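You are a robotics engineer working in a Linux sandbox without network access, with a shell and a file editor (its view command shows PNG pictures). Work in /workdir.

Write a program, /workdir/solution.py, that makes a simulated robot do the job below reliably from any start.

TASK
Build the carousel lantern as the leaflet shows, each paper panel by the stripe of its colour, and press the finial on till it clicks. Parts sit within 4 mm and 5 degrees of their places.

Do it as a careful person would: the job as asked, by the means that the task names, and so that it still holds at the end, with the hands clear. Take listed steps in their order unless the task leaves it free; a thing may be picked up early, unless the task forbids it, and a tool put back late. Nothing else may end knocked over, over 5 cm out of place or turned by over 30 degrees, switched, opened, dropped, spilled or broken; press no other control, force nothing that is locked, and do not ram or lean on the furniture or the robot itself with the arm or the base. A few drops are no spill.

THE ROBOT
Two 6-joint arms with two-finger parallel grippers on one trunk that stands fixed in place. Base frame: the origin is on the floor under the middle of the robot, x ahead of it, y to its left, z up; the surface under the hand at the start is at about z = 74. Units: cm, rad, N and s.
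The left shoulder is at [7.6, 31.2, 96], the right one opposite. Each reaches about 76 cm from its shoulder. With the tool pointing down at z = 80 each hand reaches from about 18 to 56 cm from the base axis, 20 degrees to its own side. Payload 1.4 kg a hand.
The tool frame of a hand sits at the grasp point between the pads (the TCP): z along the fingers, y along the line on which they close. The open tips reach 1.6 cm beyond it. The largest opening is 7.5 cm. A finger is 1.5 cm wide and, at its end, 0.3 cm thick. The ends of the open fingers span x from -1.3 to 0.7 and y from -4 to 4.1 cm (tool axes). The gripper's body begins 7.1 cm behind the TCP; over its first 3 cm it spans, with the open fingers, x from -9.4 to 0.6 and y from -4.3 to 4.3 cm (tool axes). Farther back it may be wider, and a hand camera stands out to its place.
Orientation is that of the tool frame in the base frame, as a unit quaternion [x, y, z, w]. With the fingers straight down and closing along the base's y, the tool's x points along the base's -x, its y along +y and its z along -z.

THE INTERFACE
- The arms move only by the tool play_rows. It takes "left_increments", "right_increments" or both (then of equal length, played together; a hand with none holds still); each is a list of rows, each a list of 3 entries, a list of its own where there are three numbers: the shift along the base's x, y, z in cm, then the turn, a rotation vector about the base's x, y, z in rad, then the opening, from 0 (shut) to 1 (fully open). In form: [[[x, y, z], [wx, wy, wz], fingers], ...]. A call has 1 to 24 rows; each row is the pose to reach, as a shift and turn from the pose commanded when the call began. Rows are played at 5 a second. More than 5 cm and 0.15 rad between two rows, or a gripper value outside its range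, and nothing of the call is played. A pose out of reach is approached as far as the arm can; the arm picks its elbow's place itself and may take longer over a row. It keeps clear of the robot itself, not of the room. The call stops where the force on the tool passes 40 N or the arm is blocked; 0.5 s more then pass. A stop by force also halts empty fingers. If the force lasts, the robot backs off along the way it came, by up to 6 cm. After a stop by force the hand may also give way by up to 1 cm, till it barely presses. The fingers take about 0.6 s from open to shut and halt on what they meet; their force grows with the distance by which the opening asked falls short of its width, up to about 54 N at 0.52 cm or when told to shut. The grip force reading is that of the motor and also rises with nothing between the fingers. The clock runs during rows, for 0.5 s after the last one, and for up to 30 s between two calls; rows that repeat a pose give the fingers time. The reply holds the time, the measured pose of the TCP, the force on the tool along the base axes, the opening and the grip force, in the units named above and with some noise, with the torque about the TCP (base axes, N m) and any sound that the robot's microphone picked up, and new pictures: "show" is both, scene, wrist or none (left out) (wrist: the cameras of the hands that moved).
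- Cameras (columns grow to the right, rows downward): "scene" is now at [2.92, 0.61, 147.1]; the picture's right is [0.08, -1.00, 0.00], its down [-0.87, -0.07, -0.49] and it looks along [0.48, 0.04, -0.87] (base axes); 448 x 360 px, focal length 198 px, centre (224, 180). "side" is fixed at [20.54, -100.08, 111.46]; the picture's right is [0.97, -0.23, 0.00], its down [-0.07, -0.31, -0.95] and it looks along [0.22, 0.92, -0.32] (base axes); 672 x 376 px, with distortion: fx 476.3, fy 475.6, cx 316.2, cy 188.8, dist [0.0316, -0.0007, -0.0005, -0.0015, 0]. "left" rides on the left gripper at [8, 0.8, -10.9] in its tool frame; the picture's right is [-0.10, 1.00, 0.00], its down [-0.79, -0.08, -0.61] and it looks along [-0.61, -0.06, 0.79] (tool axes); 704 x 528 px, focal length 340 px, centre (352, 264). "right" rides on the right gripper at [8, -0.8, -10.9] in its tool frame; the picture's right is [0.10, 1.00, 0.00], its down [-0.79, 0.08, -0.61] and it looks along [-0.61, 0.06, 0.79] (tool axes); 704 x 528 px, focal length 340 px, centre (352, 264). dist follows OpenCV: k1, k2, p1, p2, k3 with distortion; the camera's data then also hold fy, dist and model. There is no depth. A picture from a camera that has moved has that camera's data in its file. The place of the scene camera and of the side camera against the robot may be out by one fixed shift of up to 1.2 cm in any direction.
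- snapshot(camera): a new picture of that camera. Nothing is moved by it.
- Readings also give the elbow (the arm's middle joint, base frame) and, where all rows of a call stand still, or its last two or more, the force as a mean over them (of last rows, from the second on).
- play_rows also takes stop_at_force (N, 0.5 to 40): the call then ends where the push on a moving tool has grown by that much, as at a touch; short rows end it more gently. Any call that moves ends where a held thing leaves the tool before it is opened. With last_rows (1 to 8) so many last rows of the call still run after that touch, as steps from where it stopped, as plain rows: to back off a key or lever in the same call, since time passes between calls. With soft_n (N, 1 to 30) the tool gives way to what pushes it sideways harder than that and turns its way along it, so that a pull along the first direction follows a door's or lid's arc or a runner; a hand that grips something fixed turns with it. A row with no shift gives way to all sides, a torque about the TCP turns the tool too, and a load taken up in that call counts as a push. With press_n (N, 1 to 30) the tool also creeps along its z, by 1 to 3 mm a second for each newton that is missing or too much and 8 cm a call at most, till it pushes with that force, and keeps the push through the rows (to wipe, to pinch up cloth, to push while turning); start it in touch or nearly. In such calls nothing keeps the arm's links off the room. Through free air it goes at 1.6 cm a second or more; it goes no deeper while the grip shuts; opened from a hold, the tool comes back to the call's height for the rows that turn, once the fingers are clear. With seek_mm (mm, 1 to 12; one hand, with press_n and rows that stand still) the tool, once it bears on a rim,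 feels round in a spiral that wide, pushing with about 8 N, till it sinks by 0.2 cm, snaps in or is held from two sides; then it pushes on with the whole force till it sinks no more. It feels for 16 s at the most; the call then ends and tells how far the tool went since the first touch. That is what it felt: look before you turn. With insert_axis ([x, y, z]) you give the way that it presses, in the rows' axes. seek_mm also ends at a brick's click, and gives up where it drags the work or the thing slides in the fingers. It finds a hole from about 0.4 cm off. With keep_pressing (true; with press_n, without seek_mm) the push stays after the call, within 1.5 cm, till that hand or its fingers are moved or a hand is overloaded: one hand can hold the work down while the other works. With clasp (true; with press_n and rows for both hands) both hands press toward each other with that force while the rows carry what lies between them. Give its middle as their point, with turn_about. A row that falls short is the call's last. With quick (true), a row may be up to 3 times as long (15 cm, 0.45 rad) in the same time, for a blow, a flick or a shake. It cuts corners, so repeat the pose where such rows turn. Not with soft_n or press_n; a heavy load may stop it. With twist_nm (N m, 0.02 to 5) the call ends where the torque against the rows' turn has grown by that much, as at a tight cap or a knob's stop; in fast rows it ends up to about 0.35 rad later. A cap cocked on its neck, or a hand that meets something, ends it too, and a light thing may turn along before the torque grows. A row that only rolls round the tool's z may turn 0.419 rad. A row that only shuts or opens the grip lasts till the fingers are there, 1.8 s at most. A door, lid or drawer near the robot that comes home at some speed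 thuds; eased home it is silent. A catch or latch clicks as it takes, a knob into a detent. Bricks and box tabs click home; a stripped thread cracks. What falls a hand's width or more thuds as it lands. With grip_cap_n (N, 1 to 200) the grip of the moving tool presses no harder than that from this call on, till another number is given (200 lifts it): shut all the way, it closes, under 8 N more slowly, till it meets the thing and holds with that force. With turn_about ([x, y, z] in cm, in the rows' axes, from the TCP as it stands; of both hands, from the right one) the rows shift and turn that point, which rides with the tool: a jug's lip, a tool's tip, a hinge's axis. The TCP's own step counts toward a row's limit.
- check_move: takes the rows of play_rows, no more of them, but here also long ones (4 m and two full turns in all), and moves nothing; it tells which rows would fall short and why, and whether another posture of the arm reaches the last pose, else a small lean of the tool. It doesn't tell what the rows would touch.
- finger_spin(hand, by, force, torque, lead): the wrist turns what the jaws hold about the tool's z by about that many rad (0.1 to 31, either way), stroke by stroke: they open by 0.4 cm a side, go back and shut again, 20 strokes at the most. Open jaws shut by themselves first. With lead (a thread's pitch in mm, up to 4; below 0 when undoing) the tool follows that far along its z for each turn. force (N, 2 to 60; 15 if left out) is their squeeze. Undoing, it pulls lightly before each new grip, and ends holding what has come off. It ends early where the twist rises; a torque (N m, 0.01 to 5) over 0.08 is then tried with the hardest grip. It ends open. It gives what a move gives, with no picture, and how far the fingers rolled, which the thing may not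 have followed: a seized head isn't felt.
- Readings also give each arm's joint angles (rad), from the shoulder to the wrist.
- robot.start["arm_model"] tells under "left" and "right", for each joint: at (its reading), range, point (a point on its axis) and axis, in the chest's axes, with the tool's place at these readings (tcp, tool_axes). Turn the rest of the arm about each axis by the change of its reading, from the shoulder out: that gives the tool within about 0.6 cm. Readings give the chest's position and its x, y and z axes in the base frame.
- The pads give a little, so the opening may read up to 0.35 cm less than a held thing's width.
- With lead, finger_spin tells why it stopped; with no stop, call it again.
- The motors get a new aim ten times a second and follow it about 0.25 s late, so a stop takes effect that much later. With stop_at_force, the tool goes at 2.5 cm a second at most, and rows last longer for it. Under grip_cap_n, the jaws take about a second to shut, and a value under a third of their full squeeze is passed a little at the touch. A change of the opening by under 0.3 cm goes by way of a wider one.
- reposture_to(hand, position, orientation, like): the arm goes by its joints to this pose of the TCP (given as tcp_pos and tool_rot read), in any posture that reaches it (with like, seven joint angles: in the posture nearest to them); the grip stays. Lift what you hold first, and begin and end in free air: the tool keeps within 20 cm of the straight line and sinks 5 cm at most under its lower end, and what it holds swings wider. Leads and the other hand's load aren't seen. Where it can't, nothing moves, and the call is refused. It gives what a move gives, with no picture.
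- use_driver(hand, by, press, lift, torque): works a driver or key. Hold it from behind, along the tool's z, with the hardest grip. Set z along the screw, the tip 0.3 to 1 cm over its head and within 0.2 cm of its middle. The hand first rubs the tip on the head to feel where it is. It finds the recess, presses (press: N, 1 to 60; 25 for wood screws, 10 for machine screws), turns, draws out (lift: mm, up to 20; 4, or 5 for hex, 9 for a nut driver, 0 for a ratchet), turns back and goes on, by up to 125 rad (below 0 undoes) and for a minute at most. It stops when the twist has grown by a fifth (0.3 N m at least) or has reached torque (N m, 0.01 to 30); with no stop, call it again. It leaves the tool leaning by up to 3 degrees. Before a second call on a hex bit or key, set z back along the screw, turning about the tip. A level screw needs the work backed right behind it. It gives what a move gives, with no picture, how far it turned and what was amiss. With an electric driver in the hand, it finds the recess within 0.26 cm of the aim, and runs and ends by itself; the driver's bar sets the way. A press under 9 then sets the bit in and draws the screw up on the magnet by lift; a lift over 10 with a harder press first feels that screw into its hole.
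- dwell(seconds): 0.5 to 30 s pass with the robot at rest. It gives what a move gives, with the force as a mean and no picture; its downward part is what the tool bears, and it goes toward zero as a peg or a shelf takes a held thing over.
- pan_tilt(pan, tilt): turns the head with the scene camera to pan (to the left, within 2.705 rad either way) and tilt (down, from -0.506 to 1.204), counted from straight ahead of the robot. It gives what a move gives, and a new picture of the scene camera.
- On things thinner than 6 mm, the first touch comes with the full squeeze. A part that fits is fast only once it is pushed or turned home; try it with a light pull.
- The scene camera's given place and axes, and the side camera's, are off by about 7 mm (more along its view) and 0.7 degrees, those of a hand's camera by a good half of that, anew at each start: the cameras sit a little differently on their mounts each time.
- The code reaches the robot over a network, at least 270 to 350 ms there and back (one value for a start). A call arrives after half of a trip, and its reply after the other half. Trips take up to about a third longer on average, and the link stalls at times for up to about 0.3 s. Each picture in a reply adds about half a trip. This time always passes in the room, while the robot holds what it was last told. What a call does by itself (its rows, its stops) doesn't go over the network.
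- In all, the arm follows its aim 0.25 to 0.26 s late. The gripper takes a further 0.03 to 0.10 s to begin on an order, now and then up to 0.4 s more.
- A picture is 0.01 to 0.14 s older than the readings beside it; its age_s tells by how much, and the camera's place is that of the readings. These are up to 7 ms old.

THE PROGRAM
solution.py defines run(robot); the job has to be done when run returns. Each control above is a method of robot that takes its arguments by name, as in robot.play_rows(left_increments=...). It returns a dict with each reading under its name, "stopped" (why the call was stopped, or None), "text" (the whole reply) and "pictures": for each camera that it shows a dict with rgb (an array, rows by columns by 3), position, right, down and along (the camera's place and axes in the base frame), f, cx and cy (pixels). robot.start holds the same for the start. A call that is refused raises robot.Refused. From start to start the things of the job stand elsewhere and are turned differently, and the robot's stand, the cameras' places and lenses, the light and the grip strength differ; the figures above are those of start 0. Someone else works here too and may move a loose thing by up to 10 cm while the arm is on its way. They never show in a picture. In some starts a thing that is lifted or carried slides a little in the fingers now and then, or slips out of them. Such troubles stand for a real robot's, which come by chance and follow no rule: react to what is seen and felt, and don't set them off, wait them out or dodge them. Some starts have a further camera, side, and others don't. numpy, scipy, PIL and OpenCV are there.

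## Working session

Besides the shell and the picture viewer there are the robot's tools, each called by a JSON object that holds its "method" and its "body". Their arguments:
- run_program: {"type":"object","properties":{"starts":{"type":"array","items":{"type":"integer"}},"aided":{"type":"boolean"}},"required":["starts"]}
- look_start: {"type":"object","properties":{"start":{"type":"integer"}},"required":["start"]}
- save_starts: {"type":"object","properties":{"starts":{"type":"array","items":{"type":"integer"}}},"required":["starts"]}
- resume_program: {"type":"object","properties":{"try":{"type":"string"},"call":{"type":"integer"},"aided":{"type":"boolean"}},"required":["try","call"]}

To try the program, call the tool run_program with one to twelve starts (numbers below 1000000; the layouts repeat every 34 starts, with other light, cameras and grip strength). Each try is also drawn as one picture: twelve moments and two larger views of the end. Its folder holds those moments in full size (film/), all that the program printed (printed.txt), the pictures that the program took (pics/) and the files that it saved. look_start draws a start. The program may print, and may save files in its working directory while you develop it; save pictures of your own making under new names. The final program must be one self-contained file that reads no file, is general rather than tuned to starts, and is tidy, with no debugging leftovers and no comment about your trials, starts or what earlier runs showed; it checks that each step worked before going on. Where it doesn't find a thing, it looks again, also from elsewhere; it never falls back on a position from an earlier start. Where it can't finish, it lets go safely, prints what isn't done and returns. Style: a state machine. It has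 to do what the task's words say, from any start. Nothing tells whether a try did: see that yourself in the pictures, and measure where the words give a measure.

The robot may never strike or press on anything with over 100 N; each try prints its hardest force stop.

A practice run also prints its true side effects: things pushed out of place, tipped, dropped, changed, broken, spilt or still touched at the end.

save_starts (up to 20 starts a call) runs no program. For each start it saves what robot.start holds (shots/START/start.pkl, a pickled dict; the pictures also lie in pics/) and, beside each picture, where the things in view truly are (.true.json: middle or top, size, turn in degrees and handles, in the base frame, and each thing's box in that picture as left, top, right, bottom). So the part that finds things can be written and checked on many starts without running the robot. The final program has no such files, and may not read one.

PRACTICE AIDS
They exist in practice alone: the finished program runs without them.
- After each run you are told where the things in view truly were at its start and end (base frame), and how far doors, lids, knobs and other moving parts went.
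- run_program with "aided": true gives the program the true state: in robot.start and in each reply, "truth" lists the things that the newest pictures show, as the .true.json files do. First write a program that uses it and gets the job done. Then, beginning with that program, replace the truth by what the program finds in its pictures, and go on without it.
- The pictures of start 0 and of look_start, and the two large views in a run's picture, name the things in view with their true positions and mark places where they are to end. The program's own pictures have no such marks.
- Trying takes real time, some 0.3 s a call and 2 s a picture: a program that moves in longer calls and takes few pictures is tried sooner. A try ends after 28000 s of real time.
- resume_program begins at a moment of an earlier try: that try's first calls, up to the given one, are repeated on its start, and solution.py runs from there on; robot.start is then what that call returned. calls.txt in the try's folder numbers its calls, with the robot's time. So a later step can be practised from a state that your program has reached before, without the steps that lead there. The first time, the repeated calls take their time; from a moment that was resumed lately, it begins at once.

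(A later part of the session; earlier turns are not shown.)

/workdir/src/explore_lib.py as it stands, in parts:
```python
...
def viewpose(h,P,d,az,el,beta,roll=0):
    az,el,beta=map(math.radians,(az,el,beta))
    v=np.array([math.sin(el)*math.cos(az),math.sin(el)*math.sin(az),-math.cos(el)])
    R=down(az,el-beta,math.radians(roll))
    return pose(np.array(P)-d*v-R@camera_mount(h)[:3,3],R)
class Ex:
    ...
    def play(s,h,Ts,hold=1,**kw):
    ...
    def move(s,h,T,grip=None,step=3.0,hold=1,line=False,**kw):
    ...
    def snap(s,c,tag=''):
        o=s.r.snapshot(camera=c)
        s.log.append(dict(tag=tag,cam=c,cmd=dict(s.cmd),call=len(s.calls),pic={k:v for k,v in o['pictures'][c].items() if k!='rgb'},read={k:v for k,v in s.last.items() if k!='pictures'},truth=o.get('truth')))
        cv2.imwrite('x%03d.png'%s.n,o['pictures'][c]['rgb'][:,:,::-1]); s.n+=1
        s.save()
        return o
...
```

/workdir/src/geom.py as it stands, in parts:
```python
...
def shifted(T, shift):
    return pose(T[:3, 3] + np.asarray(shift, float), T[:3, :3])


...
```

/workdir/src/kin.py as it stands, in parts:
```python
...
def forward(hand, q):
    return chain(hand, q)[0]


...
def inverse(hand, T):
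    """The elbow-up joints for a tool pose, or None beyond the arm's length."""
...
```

```bash
cd /workdir && ls && ls src runs && cat src/geom.py src/kin.py
```

```text
arm1.pkl
chk.py
dev.py
dry.py
fitarm.py
fitarm2.py
fitarm3.py
fitbase.py
kin0.py
mos.py
ortho.py
pics
reach1.py
runs
shots
solution.py
src
start0
t2.py
tri0.py
tt.py
v
runs:
003_start0
004_start0
005_start0
005_start10
005_start2
006_start0
007_start0

src:
ex1.py
ex2.py
ex3.py
ex4.py
explore_lib.py
geom.py
kin.py
import math
import time

import cv2
import numpy as np
from scipy.spatial.transform import Rotation

UP = np.array([0.0, 0.0, 1.0])
TABLE_Z = 74.0


# ---------------------------------------------------------------- poses

def rot(vector):
    return cv2.Rodrigues(np.asarray(vector, float))[0]


def rotvec(matrix):
    return Rotation.from_matrix(matrix).as_rotvec()


def rot_x(angle):
    return rot([angle, 0.0, 0.0])


def rot_y(angle):
    return rot([0.0, angle, 0.0])


def rot_z(angle):
    return rot([0.0, 0.0, angle])


def pose(position=(0, 0, 0), turn=None):
    out = np.eye(4)
    out[:3, 3] = position
    if turn is not None:
        out[:3, :3] = turn
    return out


def inv(T):
    return pose(-T[:3, :3].T @ T[:3, 3], T[:3, :3].T)


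def apply(T, points):
    return np.asarray(points, float) @ T[:3, :3].T + T[:3, 3]


def shifted(T, shift):
    return pose(T[:3, 3] + np.asarray(shift, float), T[:3, :3])


def unit(v):
    v = np.asarray(v, float)
    return v / max(np.linalg.norm(v), 1e-12)


def wrap(angle, period=2 * math.pi):
    return (angle + period / 2) % period - period / 2


def yaw_of(T):
    return math.atan2(T[1, 0] - T[0, 1], T[0, 0] + T[1, 1])


def tilt_of(T):
    return math.acos(min(1.0, max(-1.0, T[2, 2])))


def down(yaw=0.0, pitch=0.0, roll=0.0):
    """Tool axes with the fingers down; pitch leans them away from the camera's side."""
    return rot_z(yaw) @ rot_y(-pitch) @ rot_x(roll) @ np.diag([-1.0, 1.0, -1.0])


# ---------------------------------------------------------------- arm kinematics
# Joints, alike for both arms: heading, shoulder, elbow, wrist pitch, wrist swing, roll.

HANDS = ("left", "right")
SIDE = {"left": 1.0, "right": -1.0}
UPPER_ARM, FOREARM, FOREARM_BEND = 26.4, math.hypot(24.5, 6.0), math.atan2(6.0, 24.5)
WRIST_LINK = 7.395
TCP_FROM_WRIST = np.array([4.4, 0.0, 16.63])
JOINT_LOW = np.array([-2.5, -1.535, 0.24, -1.535, -1.535, -2.059])
JOINT_HIGH = np.array([2.5, 2.059, 3.054, 1.535, 1.535, 2.059])
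FLIP = np.diag([-1.0, 1.0, -1.0])


def other(hand):
    return "left" if hand == "right" else "right"


def shoulder(hand):
    return np.array([6.0, 30.0 * SIDE[hand], 96.0])


def joints_from_reading(hand, angles):
    s = SIDE[hand]
    return np.array([-s * angles[0], angles[1], angles[3], angles[4],
                     s * (angles[5] - math.pi / 2), s * angles[6]])


def chain(hand, q):
    """The tool's pose, and a point on and the direction of each joint's axis."""
    ch, sh = math.cos(q[0]), math.sin(q[0])
    ahead, across = np.array([ch, sh, 0.0]), np.array([-sh, ch, 0.0])
    p0 = shoulder(hand)
    p1 = p0 + 2.0 * ahead
    p2 = p1 + UPPER_ARM * (math.sin(q[1]) * ahead + math.cos(q[1]) * UP)
    a = q[1] + q[2] - FOREARM_BEND
    p3 = p2 + FOREARM * (math.sin(a) * ahead + math.cos(a) * UP)
    a = q[1] + q[2] + q[3] - math.pi
    swing_axis = math.cos(a) * ahead - math.sin(a) * UP
    link = math.sin(a) * ahead + math.cos(a) * UP
    p4 = p3 - WRIST_LINK * link
    c, s = math.cos(q[4]), math.sin(q[4])
    side, back = c * across + s * link, c * link - s * across
    c, s = math.cos(q[5]), math.sin(q[5])
    R = np.array([-c * swing_axis - s * side, c * side - s * swing_axis, -back]).T
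    return (pose(p4 + R @ TCP_FROM_WRIST, R), np.array([p0, p1, p2, p3, p4, p4]),
            np.array([UP, across, across, across, swing_axis, back]))


def forward(hand, q):
    return chain(hand, q)[0]


def jacobian(hand, q):
    T, points, axes = chain(hand, q)
    return np.vstack([np.cross(axes, T[:3, 3] - points).T, axes.T])


def inverse(hand, T):
    """The elbow-up joints for a tool pose, or None beyond the arm's length."""
    R = T[:3, :3]
    w = T[:3, 3] - R @ TCP_FROM_WRIST - shoulder(hand)
    heading = math.atan2(w[1], w[0])
    ch, sh = math.cos(heading), math.sin(heading)
    M = np.array([[ch, sh, 0.0], [-sh, ch, 0.0], [0.0, 0.0, 1.0]]) @ R @ FLIP
    pitch = math.atan2(M[0, 2], M[2, 2])
    swing = -math.asin(min(1.0, max(-1.0, M[1, 2])))
    roll = math.atan2(M[1, 0], M[1, 1])
    r = math.hypot(w[0], w[1]) - 2.0 + WRIST_LINK * math.sin(pitch)
    z = w[2] + WRIST_LINK * math.cos(pitch)
    c = (r * r + z * z - UPPER_ARM ** 2 - FOREARM ** 2) / (2 * UPPER_ARM * FOREARM)
    if abs(c) >= 1.0:
        return None
    bend = math.acos(c)
    lift = math.atan2(r, z) - math.atan2(FOREARM * math.sin(bend), UPPER_ARM + FOREARM * c)
    elbow = bend + FOREARM_BEND
    return np.array([heading, lift, elbow, wrap(pitch + math.pi - lift - elbow), swing, roll])


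def joint_margin(q):
    """How far (rad) the nearest joint is from its end; negative when out of reach."""
    if q is None:
        return -1.0
    room = np.minimum(q - JOINT_LOW, JOINT_HIGH - q)
    room[2] = min(0.5 * (q[2] - JOINT_LOW[2] - 0.15), JOINT_HIGH[2] - q[2])
    return float(room.min())


def camera_mount(hand):
    """The nominal pose of a hand's camera in its tool frame."""
    s = SIDE[hand]
    R = np.array([[-0.0975 * s, 0.9952, 0.0], [-0.7871, -0.077 * s, -0.612], [-0.6091, -0.0597 * s, 0.7908]]).T
    return pose([8.0, 0.78 * s, -10.9], Rotation.from_matrix(R).as_matrix())
```

```bash
cd /workdir && cat src/explore_lib.py && cat dev.py && cat mos.py && cat tt.py
```

```text
import pickle
np.set_printoptions(precision=2,suppress=True,linewidth=160)
def viewpose(h,P,d,az,el,beta,roll=0):
    az,el,beta=map(math.radians,(az,el,beta))
    v=np.array([math.sin(el)*math.cos(az),math.sin(el)*math.sin(az),-math.cos(el)])
    R=down(az,el-beta,math.radians(roll))
    return pose(np.array(P)-d*v-R@camera_mount(h)[:3,3],R)
class Ex:
    def __init__(s, robot):
        s.r=robot; s.last=robot.start; s.cmd={h:s.meas(h) for h in ('left','right')}; s.grip={'left':1.0,'right':1.0}; s.n=0; s.log=[]; s.calls=[]
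    def meas(s,h):
        return pose(s.last[h+'_tcp_pos'],Rotation.from_quat(s.last[h+'_tool_rot']).as_matrix())
    def play(s,h,Ts,hold=1,**kw):
        Ts=list(Ts)+[Ts[-1]]*hold
        for k in range(0,len(Ts),24):
            C=s.cmd[h]
            rows=[[list(T[:3,3]-C[:3,3]),list(rotvec(T[:3,:3]@C[:3,:3].T)),s.grip[h]] for T in Ts[k:k+24]]
            s.last=s.r.play_rows(**{h+'_increments':rows},**kw)
            s.cmd[h]=Ts[k:k+24][-1]
            s.calls.append(dict(h=h,Ts=Ts[k:k+24],read={k:v for k,v in s.last.items() if k not in('pictures','truth')}))
            extra=[l for l in s.last['text'].split('\n') if not l.startswith(('left_','right_','chest','head','t:','right joints','left joints'))]
            if len(extra)>1 or s.last['stopped']: print('NOTE',extra,s.last['stopped'])
        M=s.meas(h)
        if 0: print(h,'cmd',s.cmd[h][:3,3],'err',M[:3,3]-s.cmd[h][:3,3],'qerr',1000*(joints_from_reading(h,s.last[h+'_joint angles'])-inverse(h,s.cmd[h])),'F',s.last[h+'_contact_force'],'t',s.last['t'],'op',s.last[h+'_opening'])
        return s.last
    def move(s,h,T,grip=None,step=3.0,hold=1,line=False,**kw):
        if grip is not None: s.grip[h]=grip
        q1=inverse(h,T)
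        if joint_margin(q1)<0.01: print('UNREACHABLE',T[:3,3],q1); return None
        C=s.cmd[h]; q0=inverse(h,C)
        n=1
        while True:
            if line:
                d=T[:3,3]-C[:3,3]; w=rotvec(T[:3,:3]@C[:3,:3].T)
                Ts=[pose(C[:3,3]+d*i/n,rot(w*i/n)@C[:3,:3]) for i in range(n+1)]
            else: Ts=[forward(h,q0+(q1-q0)*i/n) for i in range(n+1)]
            if all(np.linalg.norm(a[:3,3]-b[:3,3])<=step and np.linalg.norm(rotvec(a[:3,:3]@b[:3,:3].T))<.14 for a,b in zip(Ts,Ts[1:])): break
            n+=1
        return s.play(h,Ts[1:],hold,**kw)
    def snap(s,c,tag=''):
        o=s.r.snapshot(camera=c)
        s.log.append(dict(tag=tag,cam=c,cmd=dict(s.cmd),call=len(s.calls),pic={k:v for k,v in o['pictures'][c].items() if k!='rgb'},read={k:v for k,v in s.last.items() if k!='pictures'},truth=o.get('truth')))
        cv2.imwrite('x%03d.png'%s.n,o['pictures'][c]['rgb'][:,:,::-1]); s.n+=1
        s.save()
        return o
    def save(s): pickle.dump((s.log,s.calls),open('log.pkl','wb'))
    def view(s,h,P,d,az,el,beta,tag='',roll=0):
        if s.move(h,viewpose(h,P,d,az,el,beta,roll)) is not None: s.snap(h,tag)
# development helpers: simple edge fitter with free shape parameters
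exec(open('/workdir/src/geom.py').read()+open('/workdir/src/kin.py').read())
import pickle,json,glob
from scipy.optimize import least_squares
np.set_printoptions(precision=3,suppress=True,linewidth=170)
def campose(p): return pose(p['position'],Rotation.from_matrix(np.array([p['right'],p['down'],p['along']]).T).as_matrix())
def load(run):
    log,calls=pickle.load(open(f'{run}/log.pkl','rb'))
    for i,l in enumerate(log):
        l['img']=cv2.imread(f'{run}/x{i:03d}.png');l['C']=campose(l['pic'])
        T=l.get('truth') or [];l['truth']=T['things'] if isinstance(T,dict) else T
    return log,calls
def proj(P,f=340.,k=0.):
    x=P[...,:2]/P[...,2:];x=x*(1+k*(x**2).sum(-1,keepdims=True))
    return x*f+[351.5,263.5]
def seg(a,b,n):
    a,b=np.array(a,float),np.array(b,float);t=((np.arange(n)+.5)/n*.8+.1)[:,None]
    return a+(b-a)*t,np.tile(unit(b-a),(n,1))
def rect(x0,x1,y0,y1,z,n,m=None):
    c=[(x0,y0,z),(x1,y0,z),(x1,y1,z),(x0,y1,z)]
    return [seg(c[i],c[(i+1)%4],n if i%2==0 or m is None else m) for i in range(4)]
def circ(x,y,z,r,n,a0=0,a1=2*np.pi):
    a=a0+(np.arange(n)+.5)/n*(a1-a0)
    return np.c_[x+r*np.cos(a),y+r*np.sin(a),0*a+z],np.c_[-np.sin(a),np.cos(a),0*a]
def cat(L): return np.vstack([a for a,b in L]),np.vstack([b for a,b in L])
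def turned(L,R): return [(a@R.T,b@R.T) for a,b in L]
def edges(img,uv,n,rng,sig):
    s=np.arange(-rng-1,rng+1.01,.5);t=np.c_[-n[:,1],n[:,0]]
    g=0
    for o in (-1,0,1):
        p=(uv+o*t)[:,None]+s[None,:,None]*n[:,None]
        g=g+cv2.remap(img,p[...,0].astype('f'),p[...,1].astype('f'),cv2.INTER_CUBIC)/3
    g=np.linalg.norm(g[:,2:]-g[:,:-2],axis=2);s=s[1:-1]
    pk=(g[:,1:-1]>=g[:,2:])&(g[:,1:-1]>g[:,:-2])
    sc=pk*np.sqrt(g[:,1:-1])*np.exp(-.5*(s[1:-1]/sig)**2)
    i=sc.argmax(1)+1;r=np.arange(len(i));a,b,c=g[r,i-1],g[r,i],g[r,i+1]
    return s[i]+.25*(a-c)/np.minimum(a-2*b+c,-1e-6),(b>6)&(sc.max(1)>0)
def exp6(x): return pose(x[:3],rot(x[3:]))
def measure(img,M,P,Tn,rng,sig,mask=None,f=340.,k=0.):
    uv=proj(apply(M,P),f,k);d=proj(apply(M,P+.01*Tn),f,k)-uv;n=np.c_[-d[:,1],d[:,0]]/np.linalg.norm(d,axis=1)[:,None]
    s,ok=edges(img,uv,n,rng,sig)
    ok&=(uv[:,0]>4)&(uv[:,0]<699)&(uv[:,1]>4)&(uv[:,1]<523)&(apply(M,P)[:,2]>2)
    if mask is not None: ok&=~mask[np.clip(uv[:,1],0,527).astype(int),np.clip(uv[:,0],0,703).astype(int)]
    return uv+s[:,None]*n,n,ok
def fit(img,M,P,Tn,mask=None,sched=((10,6),(8,4),(5,3),(4,2),(3,1.5),(2,1),(2,1))):
    for rng,sig in sched:
        tg,n,ok=measure(img,M,P,Tn,rng,sig,mask)
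        r=least_squares(lambda x:((proj(apply(M@exp6(x),P[ok]))-tg[ok])*n[ok]).sum(1),np.zeros(6),loss='cauchy',f_scale=sig/3,x_scale=[1,1,1,.1,.1,.1])
        M=M@exp6(r.x)
    return M,r.fun
def draw(img,M,P,sc=1,col=(255,255,0)):
    im=cv2.resize(img,None,fx=sc,fy=sc,interpolation=cv2.INTER_CUBIC) if sc!=1 else img.copy()
    Q=apply(M,P)
    for u,v in (proj(Q[Q[:,2]>1])+.5)*sc:
        if 0<=u<im.shape[1] and 0<=v<im.shape[0]: im[int(v),int(u)]=col
    return im
def gripmask(h):
    m=np.zeros((528,704),np.uint8)
    pts=np.array([(120,0),(120,150),(255,305),(278,305),(278,115),(352,115),(352,165),(425,170),(420,320),(445,320),(560,210),(605,140),(560,0)])
    if h=='left': pts=np.array([(60,0),(60,150),(230,322),(268,322),(250,150),(345,150),(425,100),(425,305),(455,305),(610,130),(560,0)])
    cv2.fillPoly(m,[pts],1);m=cv2.dilate(m,np.ones((25,25)))
    return m[::-1,::-1]>0
import sys,cv2,numpy as np
# mos.py out cols scale rot files...
out,cols,sc,r=sys.argv[1],int(sys.argv[2]),float(sys.argv[3]),int(sys.argv[4])
ims=[]
for f in sys.argv[5:]:
    crop=None
    if ':' in f: f,c=f.split(':');crop=list(map(int,c.split(',')))
    i=cv2.imread(f)
    if r: i=cv2.rotate(i,cv2.ROTATE_180)
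    if crop: i=i[crop[1]:crop[3],crop[0]:crop[2]]
    i=cv2.resize(i,None,fx=sc,fy=sc,interpolation=cv2.INTER_CUBIC if sc>1 else cv2.INTER_AREA)
    cv2.putText(i,f.split('/')[-1][:-4],(3,12),0,.45,(255,0,255),1)
    ims.append(i)
H=max(i.shape[0] for i in ims);W=max(i.shape[1] for i in ims)
ims=[cv2.copyMakeBorder(i,0,H-i.shape[0],0,W-i.shape[1],0) for i in ims]
while len(ims)%cols: ims.append(ims[0]*0)
cv2.imwrite(out,np.vstack([np.hstack(ims[k:k+cols]) for k in range(0,len(ims),cols)]))
import json,glob,pickle
def things(s):
    out={}
    for c in ['scene','right','left','side']:
        try: d=json.load(open(f'shots/{s}/pics/000_{c}.true.json'))
        except: continue
        for t in d['things']:
            out[(t['name'],tuple(t['centre']))]=t
    return list(out.values())
if __name__=='__main__':
  for s in range(34):
    T=things(s)
    st=pickle.load(open(f'shots/{s}/start.pkl','rb'))
    def f(n): return ' '.join('(%.0f,%.0f,%.1f y%.0f t%d)'%(*t['centre'],t['yaw'],t['tilt']) for t in T if t['name']==n)
    print(s,'base',f('lantern base'),'board',f('bamboo board'),'tea',f('tea light'),'car',f('carp carousel'),'top',f('top frame'),'fin',f('lotus finial'), len(T))
  print(set(t['name'] for s in range(34) for t in things(s)))
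```

View /workdir/start0/pics/000_scene.png

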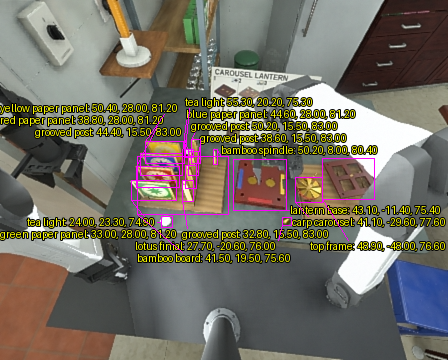

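```bash
cd /workdir && ls runs/004_start0 runs/003_start0 v | head -100 && python mos.py v/a.png 3 0.75 1 runs/004_start0/x00{0,2,4,8,9}.png runs/004_start0/x01{0,1,2,3}.png && python mos.py v/b.png 3 0.75 1 runs/004_start0/x01{4,5,6,7,8}.png runs/004_start0/x02{2,3,4,5}.png; cat shots/0/pics/000_scene.true.json | head -c 2500
```

```text
runs/003_start0:
calls.txt
film
film.png
log.pkl
pics
printed.txt
solution.py
x000.png
x001.png
x002.png
x003.png
x004.png
x005.png
x006.png
x007.png
x008.png
x009.png
x010.png
x011.png
x012.png
x013.png
x014.png

runs/004_start0:
calls.txt
film
film.png
log.pkl
pics
printed.txt
solution.py
x000.png
x001.png
x002.png
x003.png
x004.png
x005.png
x006.png
x007.png
x008.png
x009.png
x010.png
x011.png
x012.png
x013.png
x014.png
x015.png
x016.png
x017.png
x018.png
x019.png
x020.png
x021.png
x022.png
x023.png
x024.png
x025.png
x026.png

v:
a.png
b.png
{"time_s": 0.0, "things": [{"name": "lantern base", "centre": [43.1, -11.4, 75.4], "size": [20.0, 20.0, 2.8], "yaw": -94.0, "tilt": 0, "foot_top_z": [74.0, 76.8], "box": [233, 159, 286, 210]}, {"name": "grooved post", "centre": [32.8, 15.5, 83.0], "size": [1.8, 1.8, 16.3], "yaw": -90.0, "tilt": 0, "foot_top_z": [74.9, 91.2], "box": [182, 180, 193, 201]}, {"name": "grooved post", "centre": [38.6, 15.5, 83.0], "size": [1.8, 1.8, 16.3], "yaw": -90.0, "tilt": 0, "foot_top_z": [74.9, 91.2], "box": [185, 165, 196, 188]}, {"name": "grooved post", "centre": [44.4, 15.5, 83.0], "size": [1.8, 1.8, 16.3], "yaw": -90.0, "tilt": 0, "foot_top_z": [74.9, 91.2], "box": [188, 151, 198, 175]}, {"name": "grooved post", "centre": [50.2, 15.5, 83.0], "size": [1.8, 1.8, 16.3], "yaw": -90.0, "tilt": 0, "foot_top_z": [74.9, 91.2], "box": [191, 139, 200, 163]}, {"name": "green paper panel", "centre": [33.0, 28.0, 81.2],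 "size": [13.1, 0.4, 12.8], "yaw": -90.0, "tilt": 1, "foot_top_z": [74.8, 87.6], "box": [131, 180, 176, 200]}, {"name": "red paper panel", "centre": [38.8, 28.0, 81.2], "size": [13.1, 0.4, 12.8], "yaw": -90.0, "tilt": 1, "foot_top_z": [74.8, 87.6], "box": [136, 166, 179, 187]}, {"name": "blue paper panel", "centre": [44.6, 28.0, 81.2], "size": [13.1, 0.4, 12.8], "yaw": -90.0, "tilt": 1, "foot_top_z": [74.8, 87.6], "box": [140, 153, 182, 175]}, {"name": "yellow paper panel", "centre": [50.4, 28.0, 81.2], "size": [13.1, 0.4, 12.8], "yaw": -90.0, "tilt": 1, "foot_top_z": [74.8, 87.6], "box": [145, 141, 184, 163]}, {"name": "tea light", "centre": [55.3, 20.2, 75.3], "size": [3.6, 3.6, 1.8], "yaw": -96.0, "tilt": 17, "foot_top_z": [73.9, 76.8], "box": [185, 149, 193, 157]}, {"name": "tea light", "centre": [24.0, 23.3, 74.9], "size": [3.6, 3.6, 1.8], "yaw": 148.0, "tilt": 0, "foot_top_z": [74.0, 75.8], "box": [161, 216, 172, 227]}, {"name": "bamboo spindle", "centre": [50.2, 8.0, 80.4], "size": [1.6, 1.6, 11.1], "yaw": -90.0, "tilt": 0, "foot_top_z": [74.9, 86.0], "box": [213, 149, 217, 164]}, {"name": "carp carousel", "centre": [41.1, -29.6, 77.6], "size": [9.4, 9.4, 5.7], "yaw": -97.0, "tilt": 0, "foot_top_z": [74.8, 80.5], "box": [295, 177, 322, 202]}, {"name": "top frame", "centre": [48.9, -48.0, 76.6], "size": [16.8, 16.8, 1.8], "yaw": 105.0, "tilt": 0, "foot_top_z": [75.7, 77.5], "box": [322, 158, 374, 199]}, {"name": "lotus finial", "centre": [27.7, -20.6, 76.0], "size": [2.8, 2.8, 4.0], "yaw": 179.0, "tilt": 0, "foot_top_z": [74.0, 78.0], "box": [282, 217, 291, 22
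```

View /workdir/v/a.png

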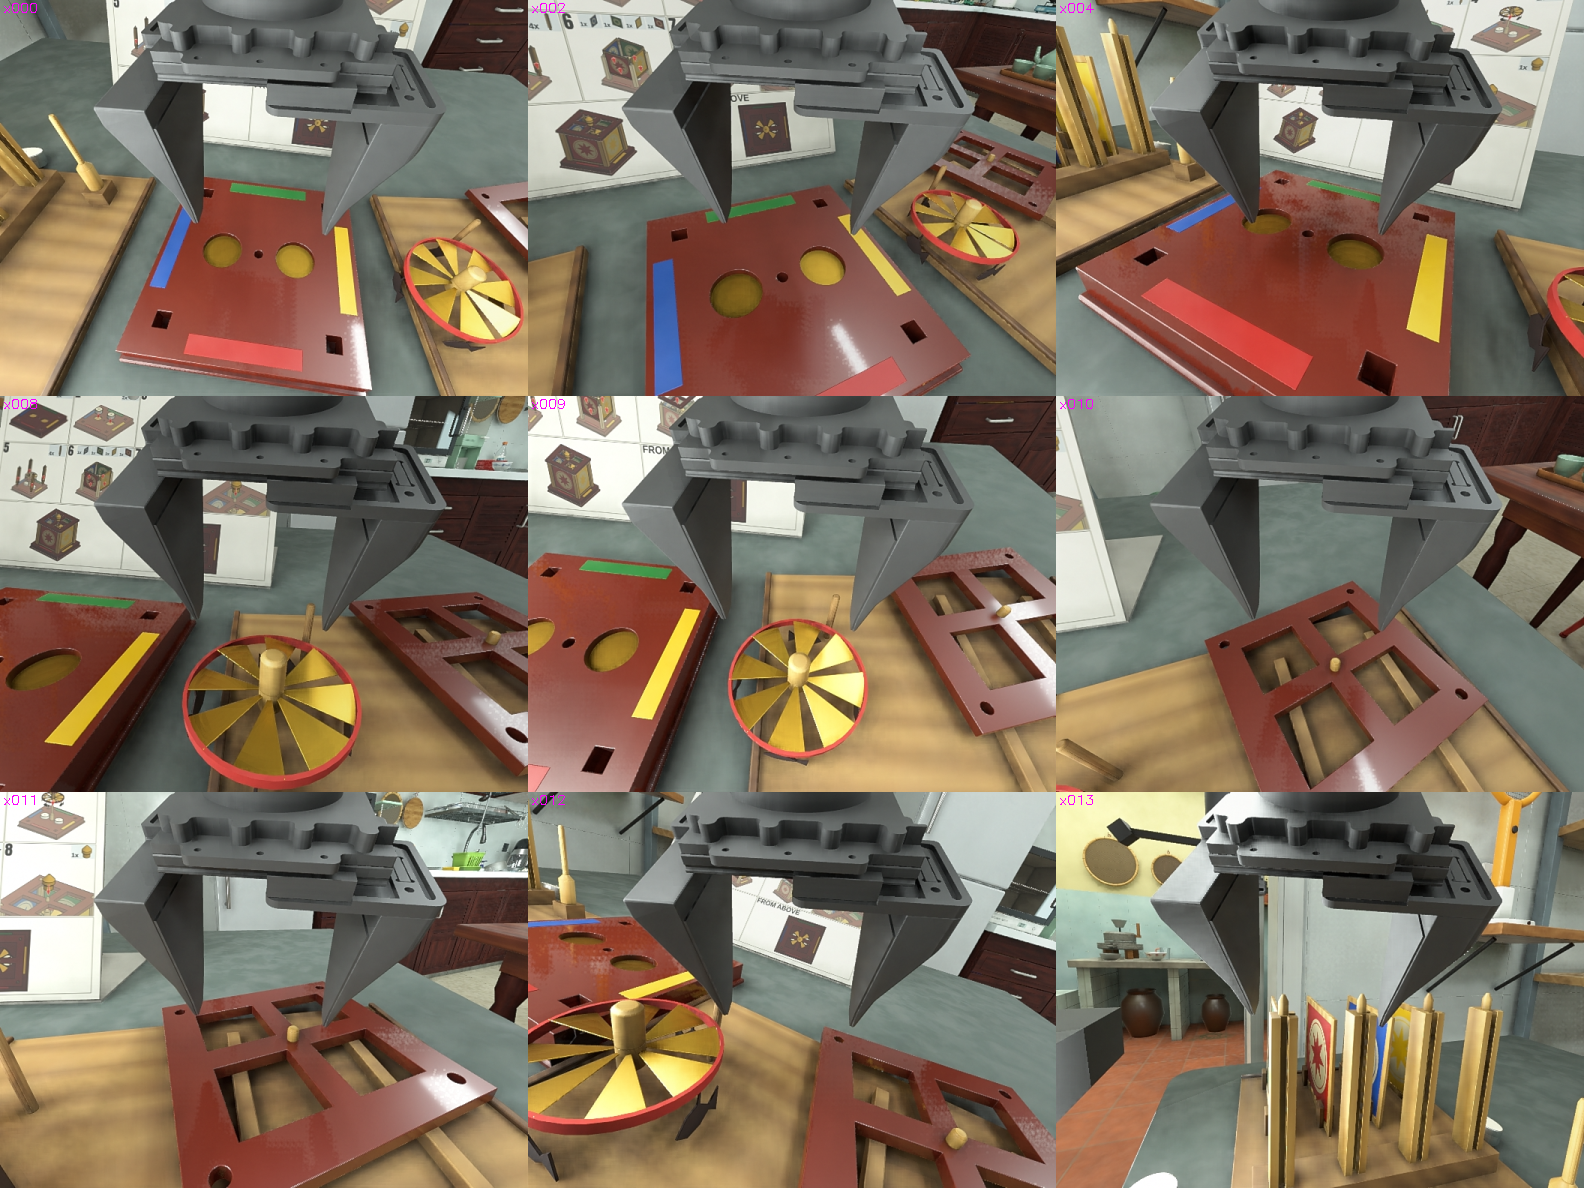

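View /workdir/v/b.png

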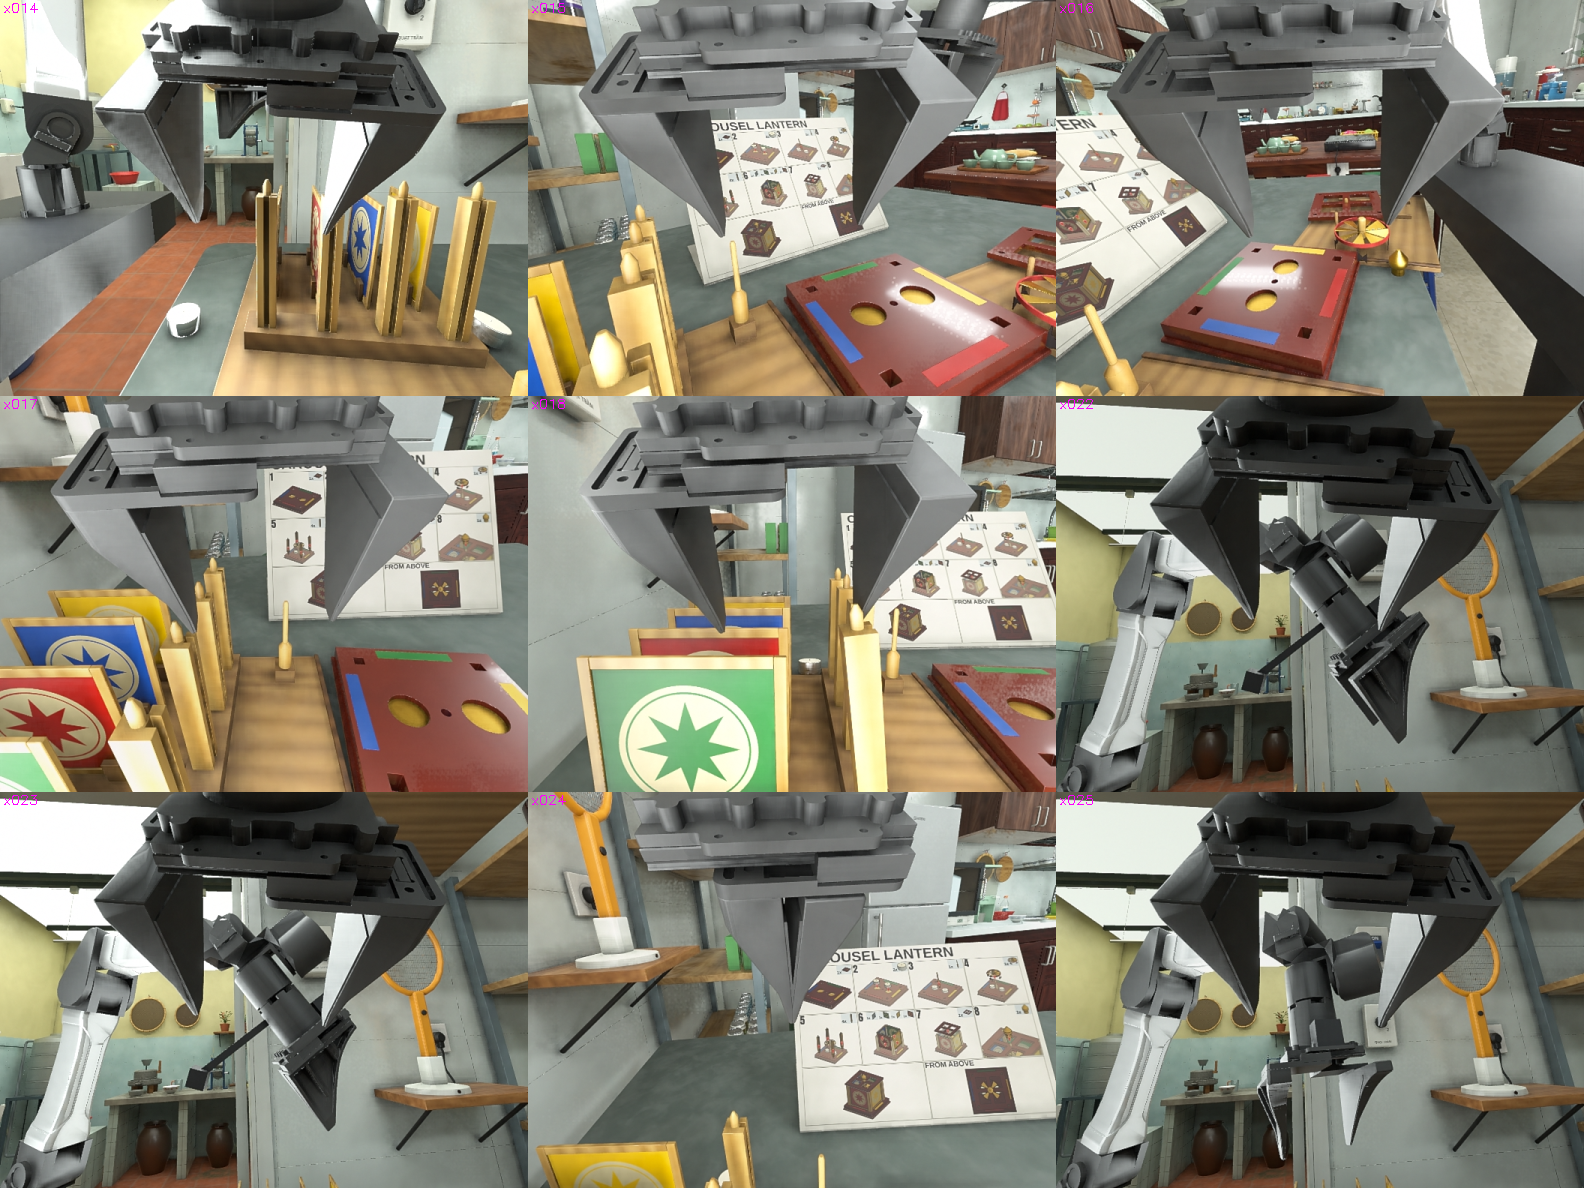

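```bash
cd /workdir && cat fitbase.py && cat fitarm.py | head -40 && cat fitarm2.py && cat src/ex4.py && cat dry.py
```

```text
exec(open('dev.py').read())
names='slab sock sh s0 s1 sl wy wr hr sz'.split()
p0=np.array([9.5,7,.7,7.7,9.3,4.5,4.1,2,.45,0.02])
def basemodel(p):
    slab,sock,sh,s0,s1,sl,wy,wr,hr,sz=p
    L=[]
    for k in range(4):
        L+=turned([seg((slab,-slab,0),(slab,slab,0),20)]+rect(sock-sh,sock+sh,sock-sh,sock+sh,0,4)+rect(s0,s1,-sl,sl,sz,4,20),rot_z(k*np.pi/2))
    return cat(L+[circ(0,wy,0,wr,30),circ(0,-wy,0,wr,30),circ(0,0,0,hr,12)])
def tones(img):
    f=img.astype('f')+8;b,g,r=f[...,0],f[...,1],f[...,2]
    return dict(blue=(b>1.5*r)&(b>1.25*g),green=(g>1.35*r)&(g>1.3*b),yellow=(g>2*b)&(g>.7*r)&(r>170),red=(r>2*g)&(r>165))
def init(l,B,mask):
    tn={k:cv2.GaussianBlur(v.astype('f'),(0,0),4) for k,v in tones(l['img']).items()}
    pts={k:np.array([[8.5,y,0] for y in np.linspace(-4,4,9)])@rot_z(i*np.pi/2).T for i,k in enumerate(['green','blue','red','yellow'])}
    M=inv(l['C'])@B;rs=np.random.RandomState(0);mu=np.zeros(6);S=np.diag([.6,.6,.6,.05,.05,.05])**2
    for it in range(8):
        X=rs.multivariate_normal(mu,S,1500);R=Rotation.from_rotvec(X[:,3:]).as_matrix();sc=0
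        for k in pts:
            uv=proj(np.einsum('nij,pj->npi',R,apply(M,pts[k]))+X[:,None,:3])
            sc=sc+cv2.remap(np.where(mask,.4,tn[k]).astype('f'),uv[...,0].astype('f'),uv[...,1].astype('f'),1,borderValue=.4).sum(1)
        E=X[np.argsort(-sc)[:80]];mu=E.mean(0);S=np.cov(E.T)*1.3
    return exp6(mu)@M
if __name__=='__main__':
    log,calls=load('runs/004_start0')
    V=[]
    for i in [0,1,2,3,4,5,19,20,21]:
        l=log[i];t=[t for t in l['truth'] if t['name']=='lantern base'][0]
        B=pose(np.r_[t['centre'][:2],76.8],rot_z(math.radians(t['yaw']+90)));mask=gripmask(l['cam'])
        img=l['img'].astype('f');M,r=fit(img,init(l,B,mask),*basemodel(p0),mask)
        V.append([img,M,mask,l,B])
    p=p0.copy();f,k=340.,0.
    for rng,sig in ((6,4),(5,3),(4,2),(3,1.5),(2,1),(2,1)):
        P,Tn=basemodel(p);ms=[measure(v[0],v[1],P,Tn,rng,sig,v[2],f,k) for v in V]
        def res(x):
            P,_=basemodel(x[:10])
            return np.concatenate([((proj(apply(v[1]@exp6(x[12+6*j:18+6*j]),P[ok]),x[10],x[11])-tg[ok])*n[ok]).sum(1) for j,(v,(tg,n,ok)) in enumerate(zip(V,ms))]+[[(x[1]-7)*1e3]])
        r=least_squares(res,np.r_[p,f,k,np.zeros(6*len(V))],loss='cauchy',f_scale=sig/3,x_scale='jac')
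        p=r.x[:10];f,k=r.x[10:12]
        for j,v in enumerate(V): v[1]=v[1]@exp6(r.x[12+6*j:18+6*j])
        print(dict(zip(names,p.round(3).tolist())),f,k,np.median(abs(r.fun)))
    for v in V:
        h=v[3]['cam'];Tr=v[3]['C']@inv(camera_mount(h));Tt=v[4]@inv(v[1])@inv(camera_mount(h))
        print(h,'dp',Tt[:3,3]-Tr[:3,3],'dw',np.degrees(rotvec(Tt[:3,:3]@Tr[:3,:3].T)),'dq',np.degrees(inverse(h,Tt)-inverse(h,Tr)),'q',inverse(h,Tr))
    cv2.imwrite('v/a.png',np.vstack([np.hstack([draw(v[3]['img'],v[1],basemodel(p)[0])[:330,100:650][::-1,::-1] for v in V[k:k+3]]) for k in (0,3,6)]))
exec(open('fitbase.py').read().split("if __name__")[0])
pb=np.array([9.59,7,.63,7.7,9.1,4.5,3.6,1.9,.43,.05])
out={}
for s in (0,2,10):
    log,calls=load(f'runs/005_start{s}');D=[]
    t=[t for t in json.load(open(f'shots/{s}/pics/000_scene.true.json'))['things'] if t['name']=='lantern base'][0]
    B=pose(np.r_[t['centre'][:2],76.8],rot_z(math.radians(t['yaw']+90)))
    for l in log:
        mask=gripmask(l['cam']);img=l['img'].astype('f');M,r=fit(img,init(l,B,mask),*basemodel(pb),mask)
        h=l['cam'];q=inverse(h,l['C']@inv(camera_mount(h)))
        D.append(dict(h=h,tag=l['tag'],M=M,n=len(r),res=np.median(abs(r)),inl=(abs(r)<.5).mean(),q=q,qc=inverse(h,l['cmd'][h]),B=B,qr=joints_from_reading(h,l['read'][h+'_joint angles'])))
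    out[s]=D
    print(s,[ '%.2f'%d['inl'] for d in D])
pickle.dump(out,open('arm1.pkl','wb'))
exec(open('dev.py').read())
out=pickle.load(open('arm1.pkl','rb'))
def grav(h,q):
    T,P,A=chain(h,q)
    ms=[(1.5,(P[1]+P[2])/2,1),(1.0,(P[2]+P[3])/2,2),(.45,(P[3]+P[4])/2,3),(.4,P[4]-2*A[5],4),(.8,P[4]-7*A[5],5)]
    return np.array([sum(m*9.81*np.cross(c-P[j],-UP)@A[j]/100 for m,c,k in ms if k>=j) for j in range(6)])
def model(h,d,x,mode):
    q=d['q']+x[:6]
    if 'g' in mode: q=q+np.r_[0,x[12:15],x[15],0]*d['g']
    if 'b' in mode: q=q+x[19:25]*np.tanh((d['q']-d['qc'])/.005)
    if 'k' in mode: q=q+x[25:31]*(d['q']-d['qm'])
    return inv(forward(h,q)@camera_mount(h)@exp6(x[6:12]))@d['B']@exp6(np.r_[x[16:18],0,0,0,x[18]])
for s,D in out.items():
  for h in HANDS:
    E=[d for d in D if d['h']==h and d['inl']>.6]
    for d in E: d['g']=grav(h,d['q']);d['qm']=np.mean([e['q'] for e in E],0)
    for mode in ('','g','gb','gk','gbk'):
        def res(x):
            r=[]
            for d in E:
                e=inv(model(h,d,x,mode))@d['M'];r.append(np.r_[e[:3,3]/.1,rotvec(e[:3,:3])/.004])
            return np.r_[np.ravel(r),x/np.r_[[.1]*6,[.4]*3,[.008]*3,[.1]*4,.05,.05,.008,[.02]*6,[.05]*6]]
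        r=least_squares(res,np.zeros(31));e=r.fun[:-31].reshape(-1,6)
        print(s,h,mode.ljust(3),len(E),'rms mm',e[:,:3].std(0).round(2),'deg',np.degrees(e[:,3:].std(0)*.004).round(2),end=' ')
        if mode=='g': print('off',np.degrees(r.x[:6]).round(1),'g',r.x[12:16]*1e3,'mount',r.x[6:9].round(2),np.degrees(r.x[9:12]).round(1),end='')
        if mode=='gbk': print('b',(r.x[19:25]*1e3).round(1),'k',r.x[25:31].round(3),end='')
        print()

def run(robot):
    e=Ex(robot);h='right';out=[]
    T=pose([45,-15,88],down(.3,.5)); e.move(h,T); q0=inverse(h,T)
    def rec(tag): out.append((tag,inverse(h,e.cmd[h]),e.last['t'],inverse(h,e.meas(h)),joints_from_reading(h,e.last[h+'_joint angles']),e.last[h+'_contact_force'],e.last[h+'_wrist_torque']))
    for k in range(6):
        rec('dwell'); e.last=robot.dwell(seconds=.5 if k<4 else 4)
    rec('dwell')
    seq=list(np.arange(4,41,4))+list(np.arange(41,52,1))+list(np.arange(45,-1,-4))+list(np.arange(0,-12,-1))
    for k in seq:
        e.play(h,[forward(h,q0+k*1e-3*np.array([1,1,-1,1,1,1]))],hold=0); rec('step')
        if k in (40,51,-11): e.last=robot.dwell(seconds=1); rec('wait')
    for a in (30,-10,30,-10,35,-12):
        e.play(h,[forward(h,q0+a*1e-3*np.array([1,1,-1,1,1,1]))],hold=0); rec('jump'); e.last=robot.dwell(seconds=.5); rec('wait')
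    pickle.dump((q0,out),open('steps.pkl','wb'))
import pickle,sys,os,numpy as np
src=open('solution.py').read()
g={};exec(src,g)
st=pickle.load(open(f'shots/{sys.argv[1]}/start.pkl','rb'))
os.makedirs('/tmp/dry',exist_ok=True);os.chdir('/tmp/dry')
class R:
    start=st
    def play_rows(s,**k): return st
    def snapshot(s,camera): return st
g['run'](R())
```

```bash
cd /workdir && cat > src/ex5.py <<'EOF'

def run(robot):
    e=Ex(robot);h='right'
    t=[t for t in robot.start['truth']['things'] if t['name']=='lantern base'][0] if isinstance(robot.start['truth'],dict) else [t for t in robot.start['truth'] if t['name']=='lantern base'][0]
    P=np.array([t['centre'][0],t['centre'][1],76.8])
    T=viewpose(h,P,24,25,42,20)
    e.move(h,shifted(T,[0,0,6])); e.move(h,T); q0=inverse(h,T)
    e.snap(h,'0')
    seq=list(np.arange(5,36,5))+list(np.arange(37,50,2))+list(np.arange(45,-1,-4))+list(np.arange(-1,-18,-2))+list(np.arange(-13,40,4))
    for k in seq:
        e.play(h,[forward(h,q0+k*1e-3*np.array([1,1,-1,1,1,1]))],hold=0); e.snap(h,'step')
    for k in (-10,35,-10,35):
        e.play(h,[forward(h,q0+k*1e-3*np.array([1,1,-1,1,1,1]))],hold=1); e.snap(h,'jump')
    for c in (60,20,63,0):
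        amp=np.array([14,34,30,28,18,16])*1e-3
        qc=q0+c*1e-3*np.array([1,1,-1,1,1,1])
        Ts=[forward(h,qc+amp*(1-i/20)*(1 if (i//2)%2 else -1)) for i in range(20)]+[forward(h,qc)]
        e.play(h,Ts,hold=0); e.snap(h,'dither')
EOF
cat src/geom.py src/kin.py src/explore_lib.py src/ex5.py > solution.py
```

```text
(no output)
```

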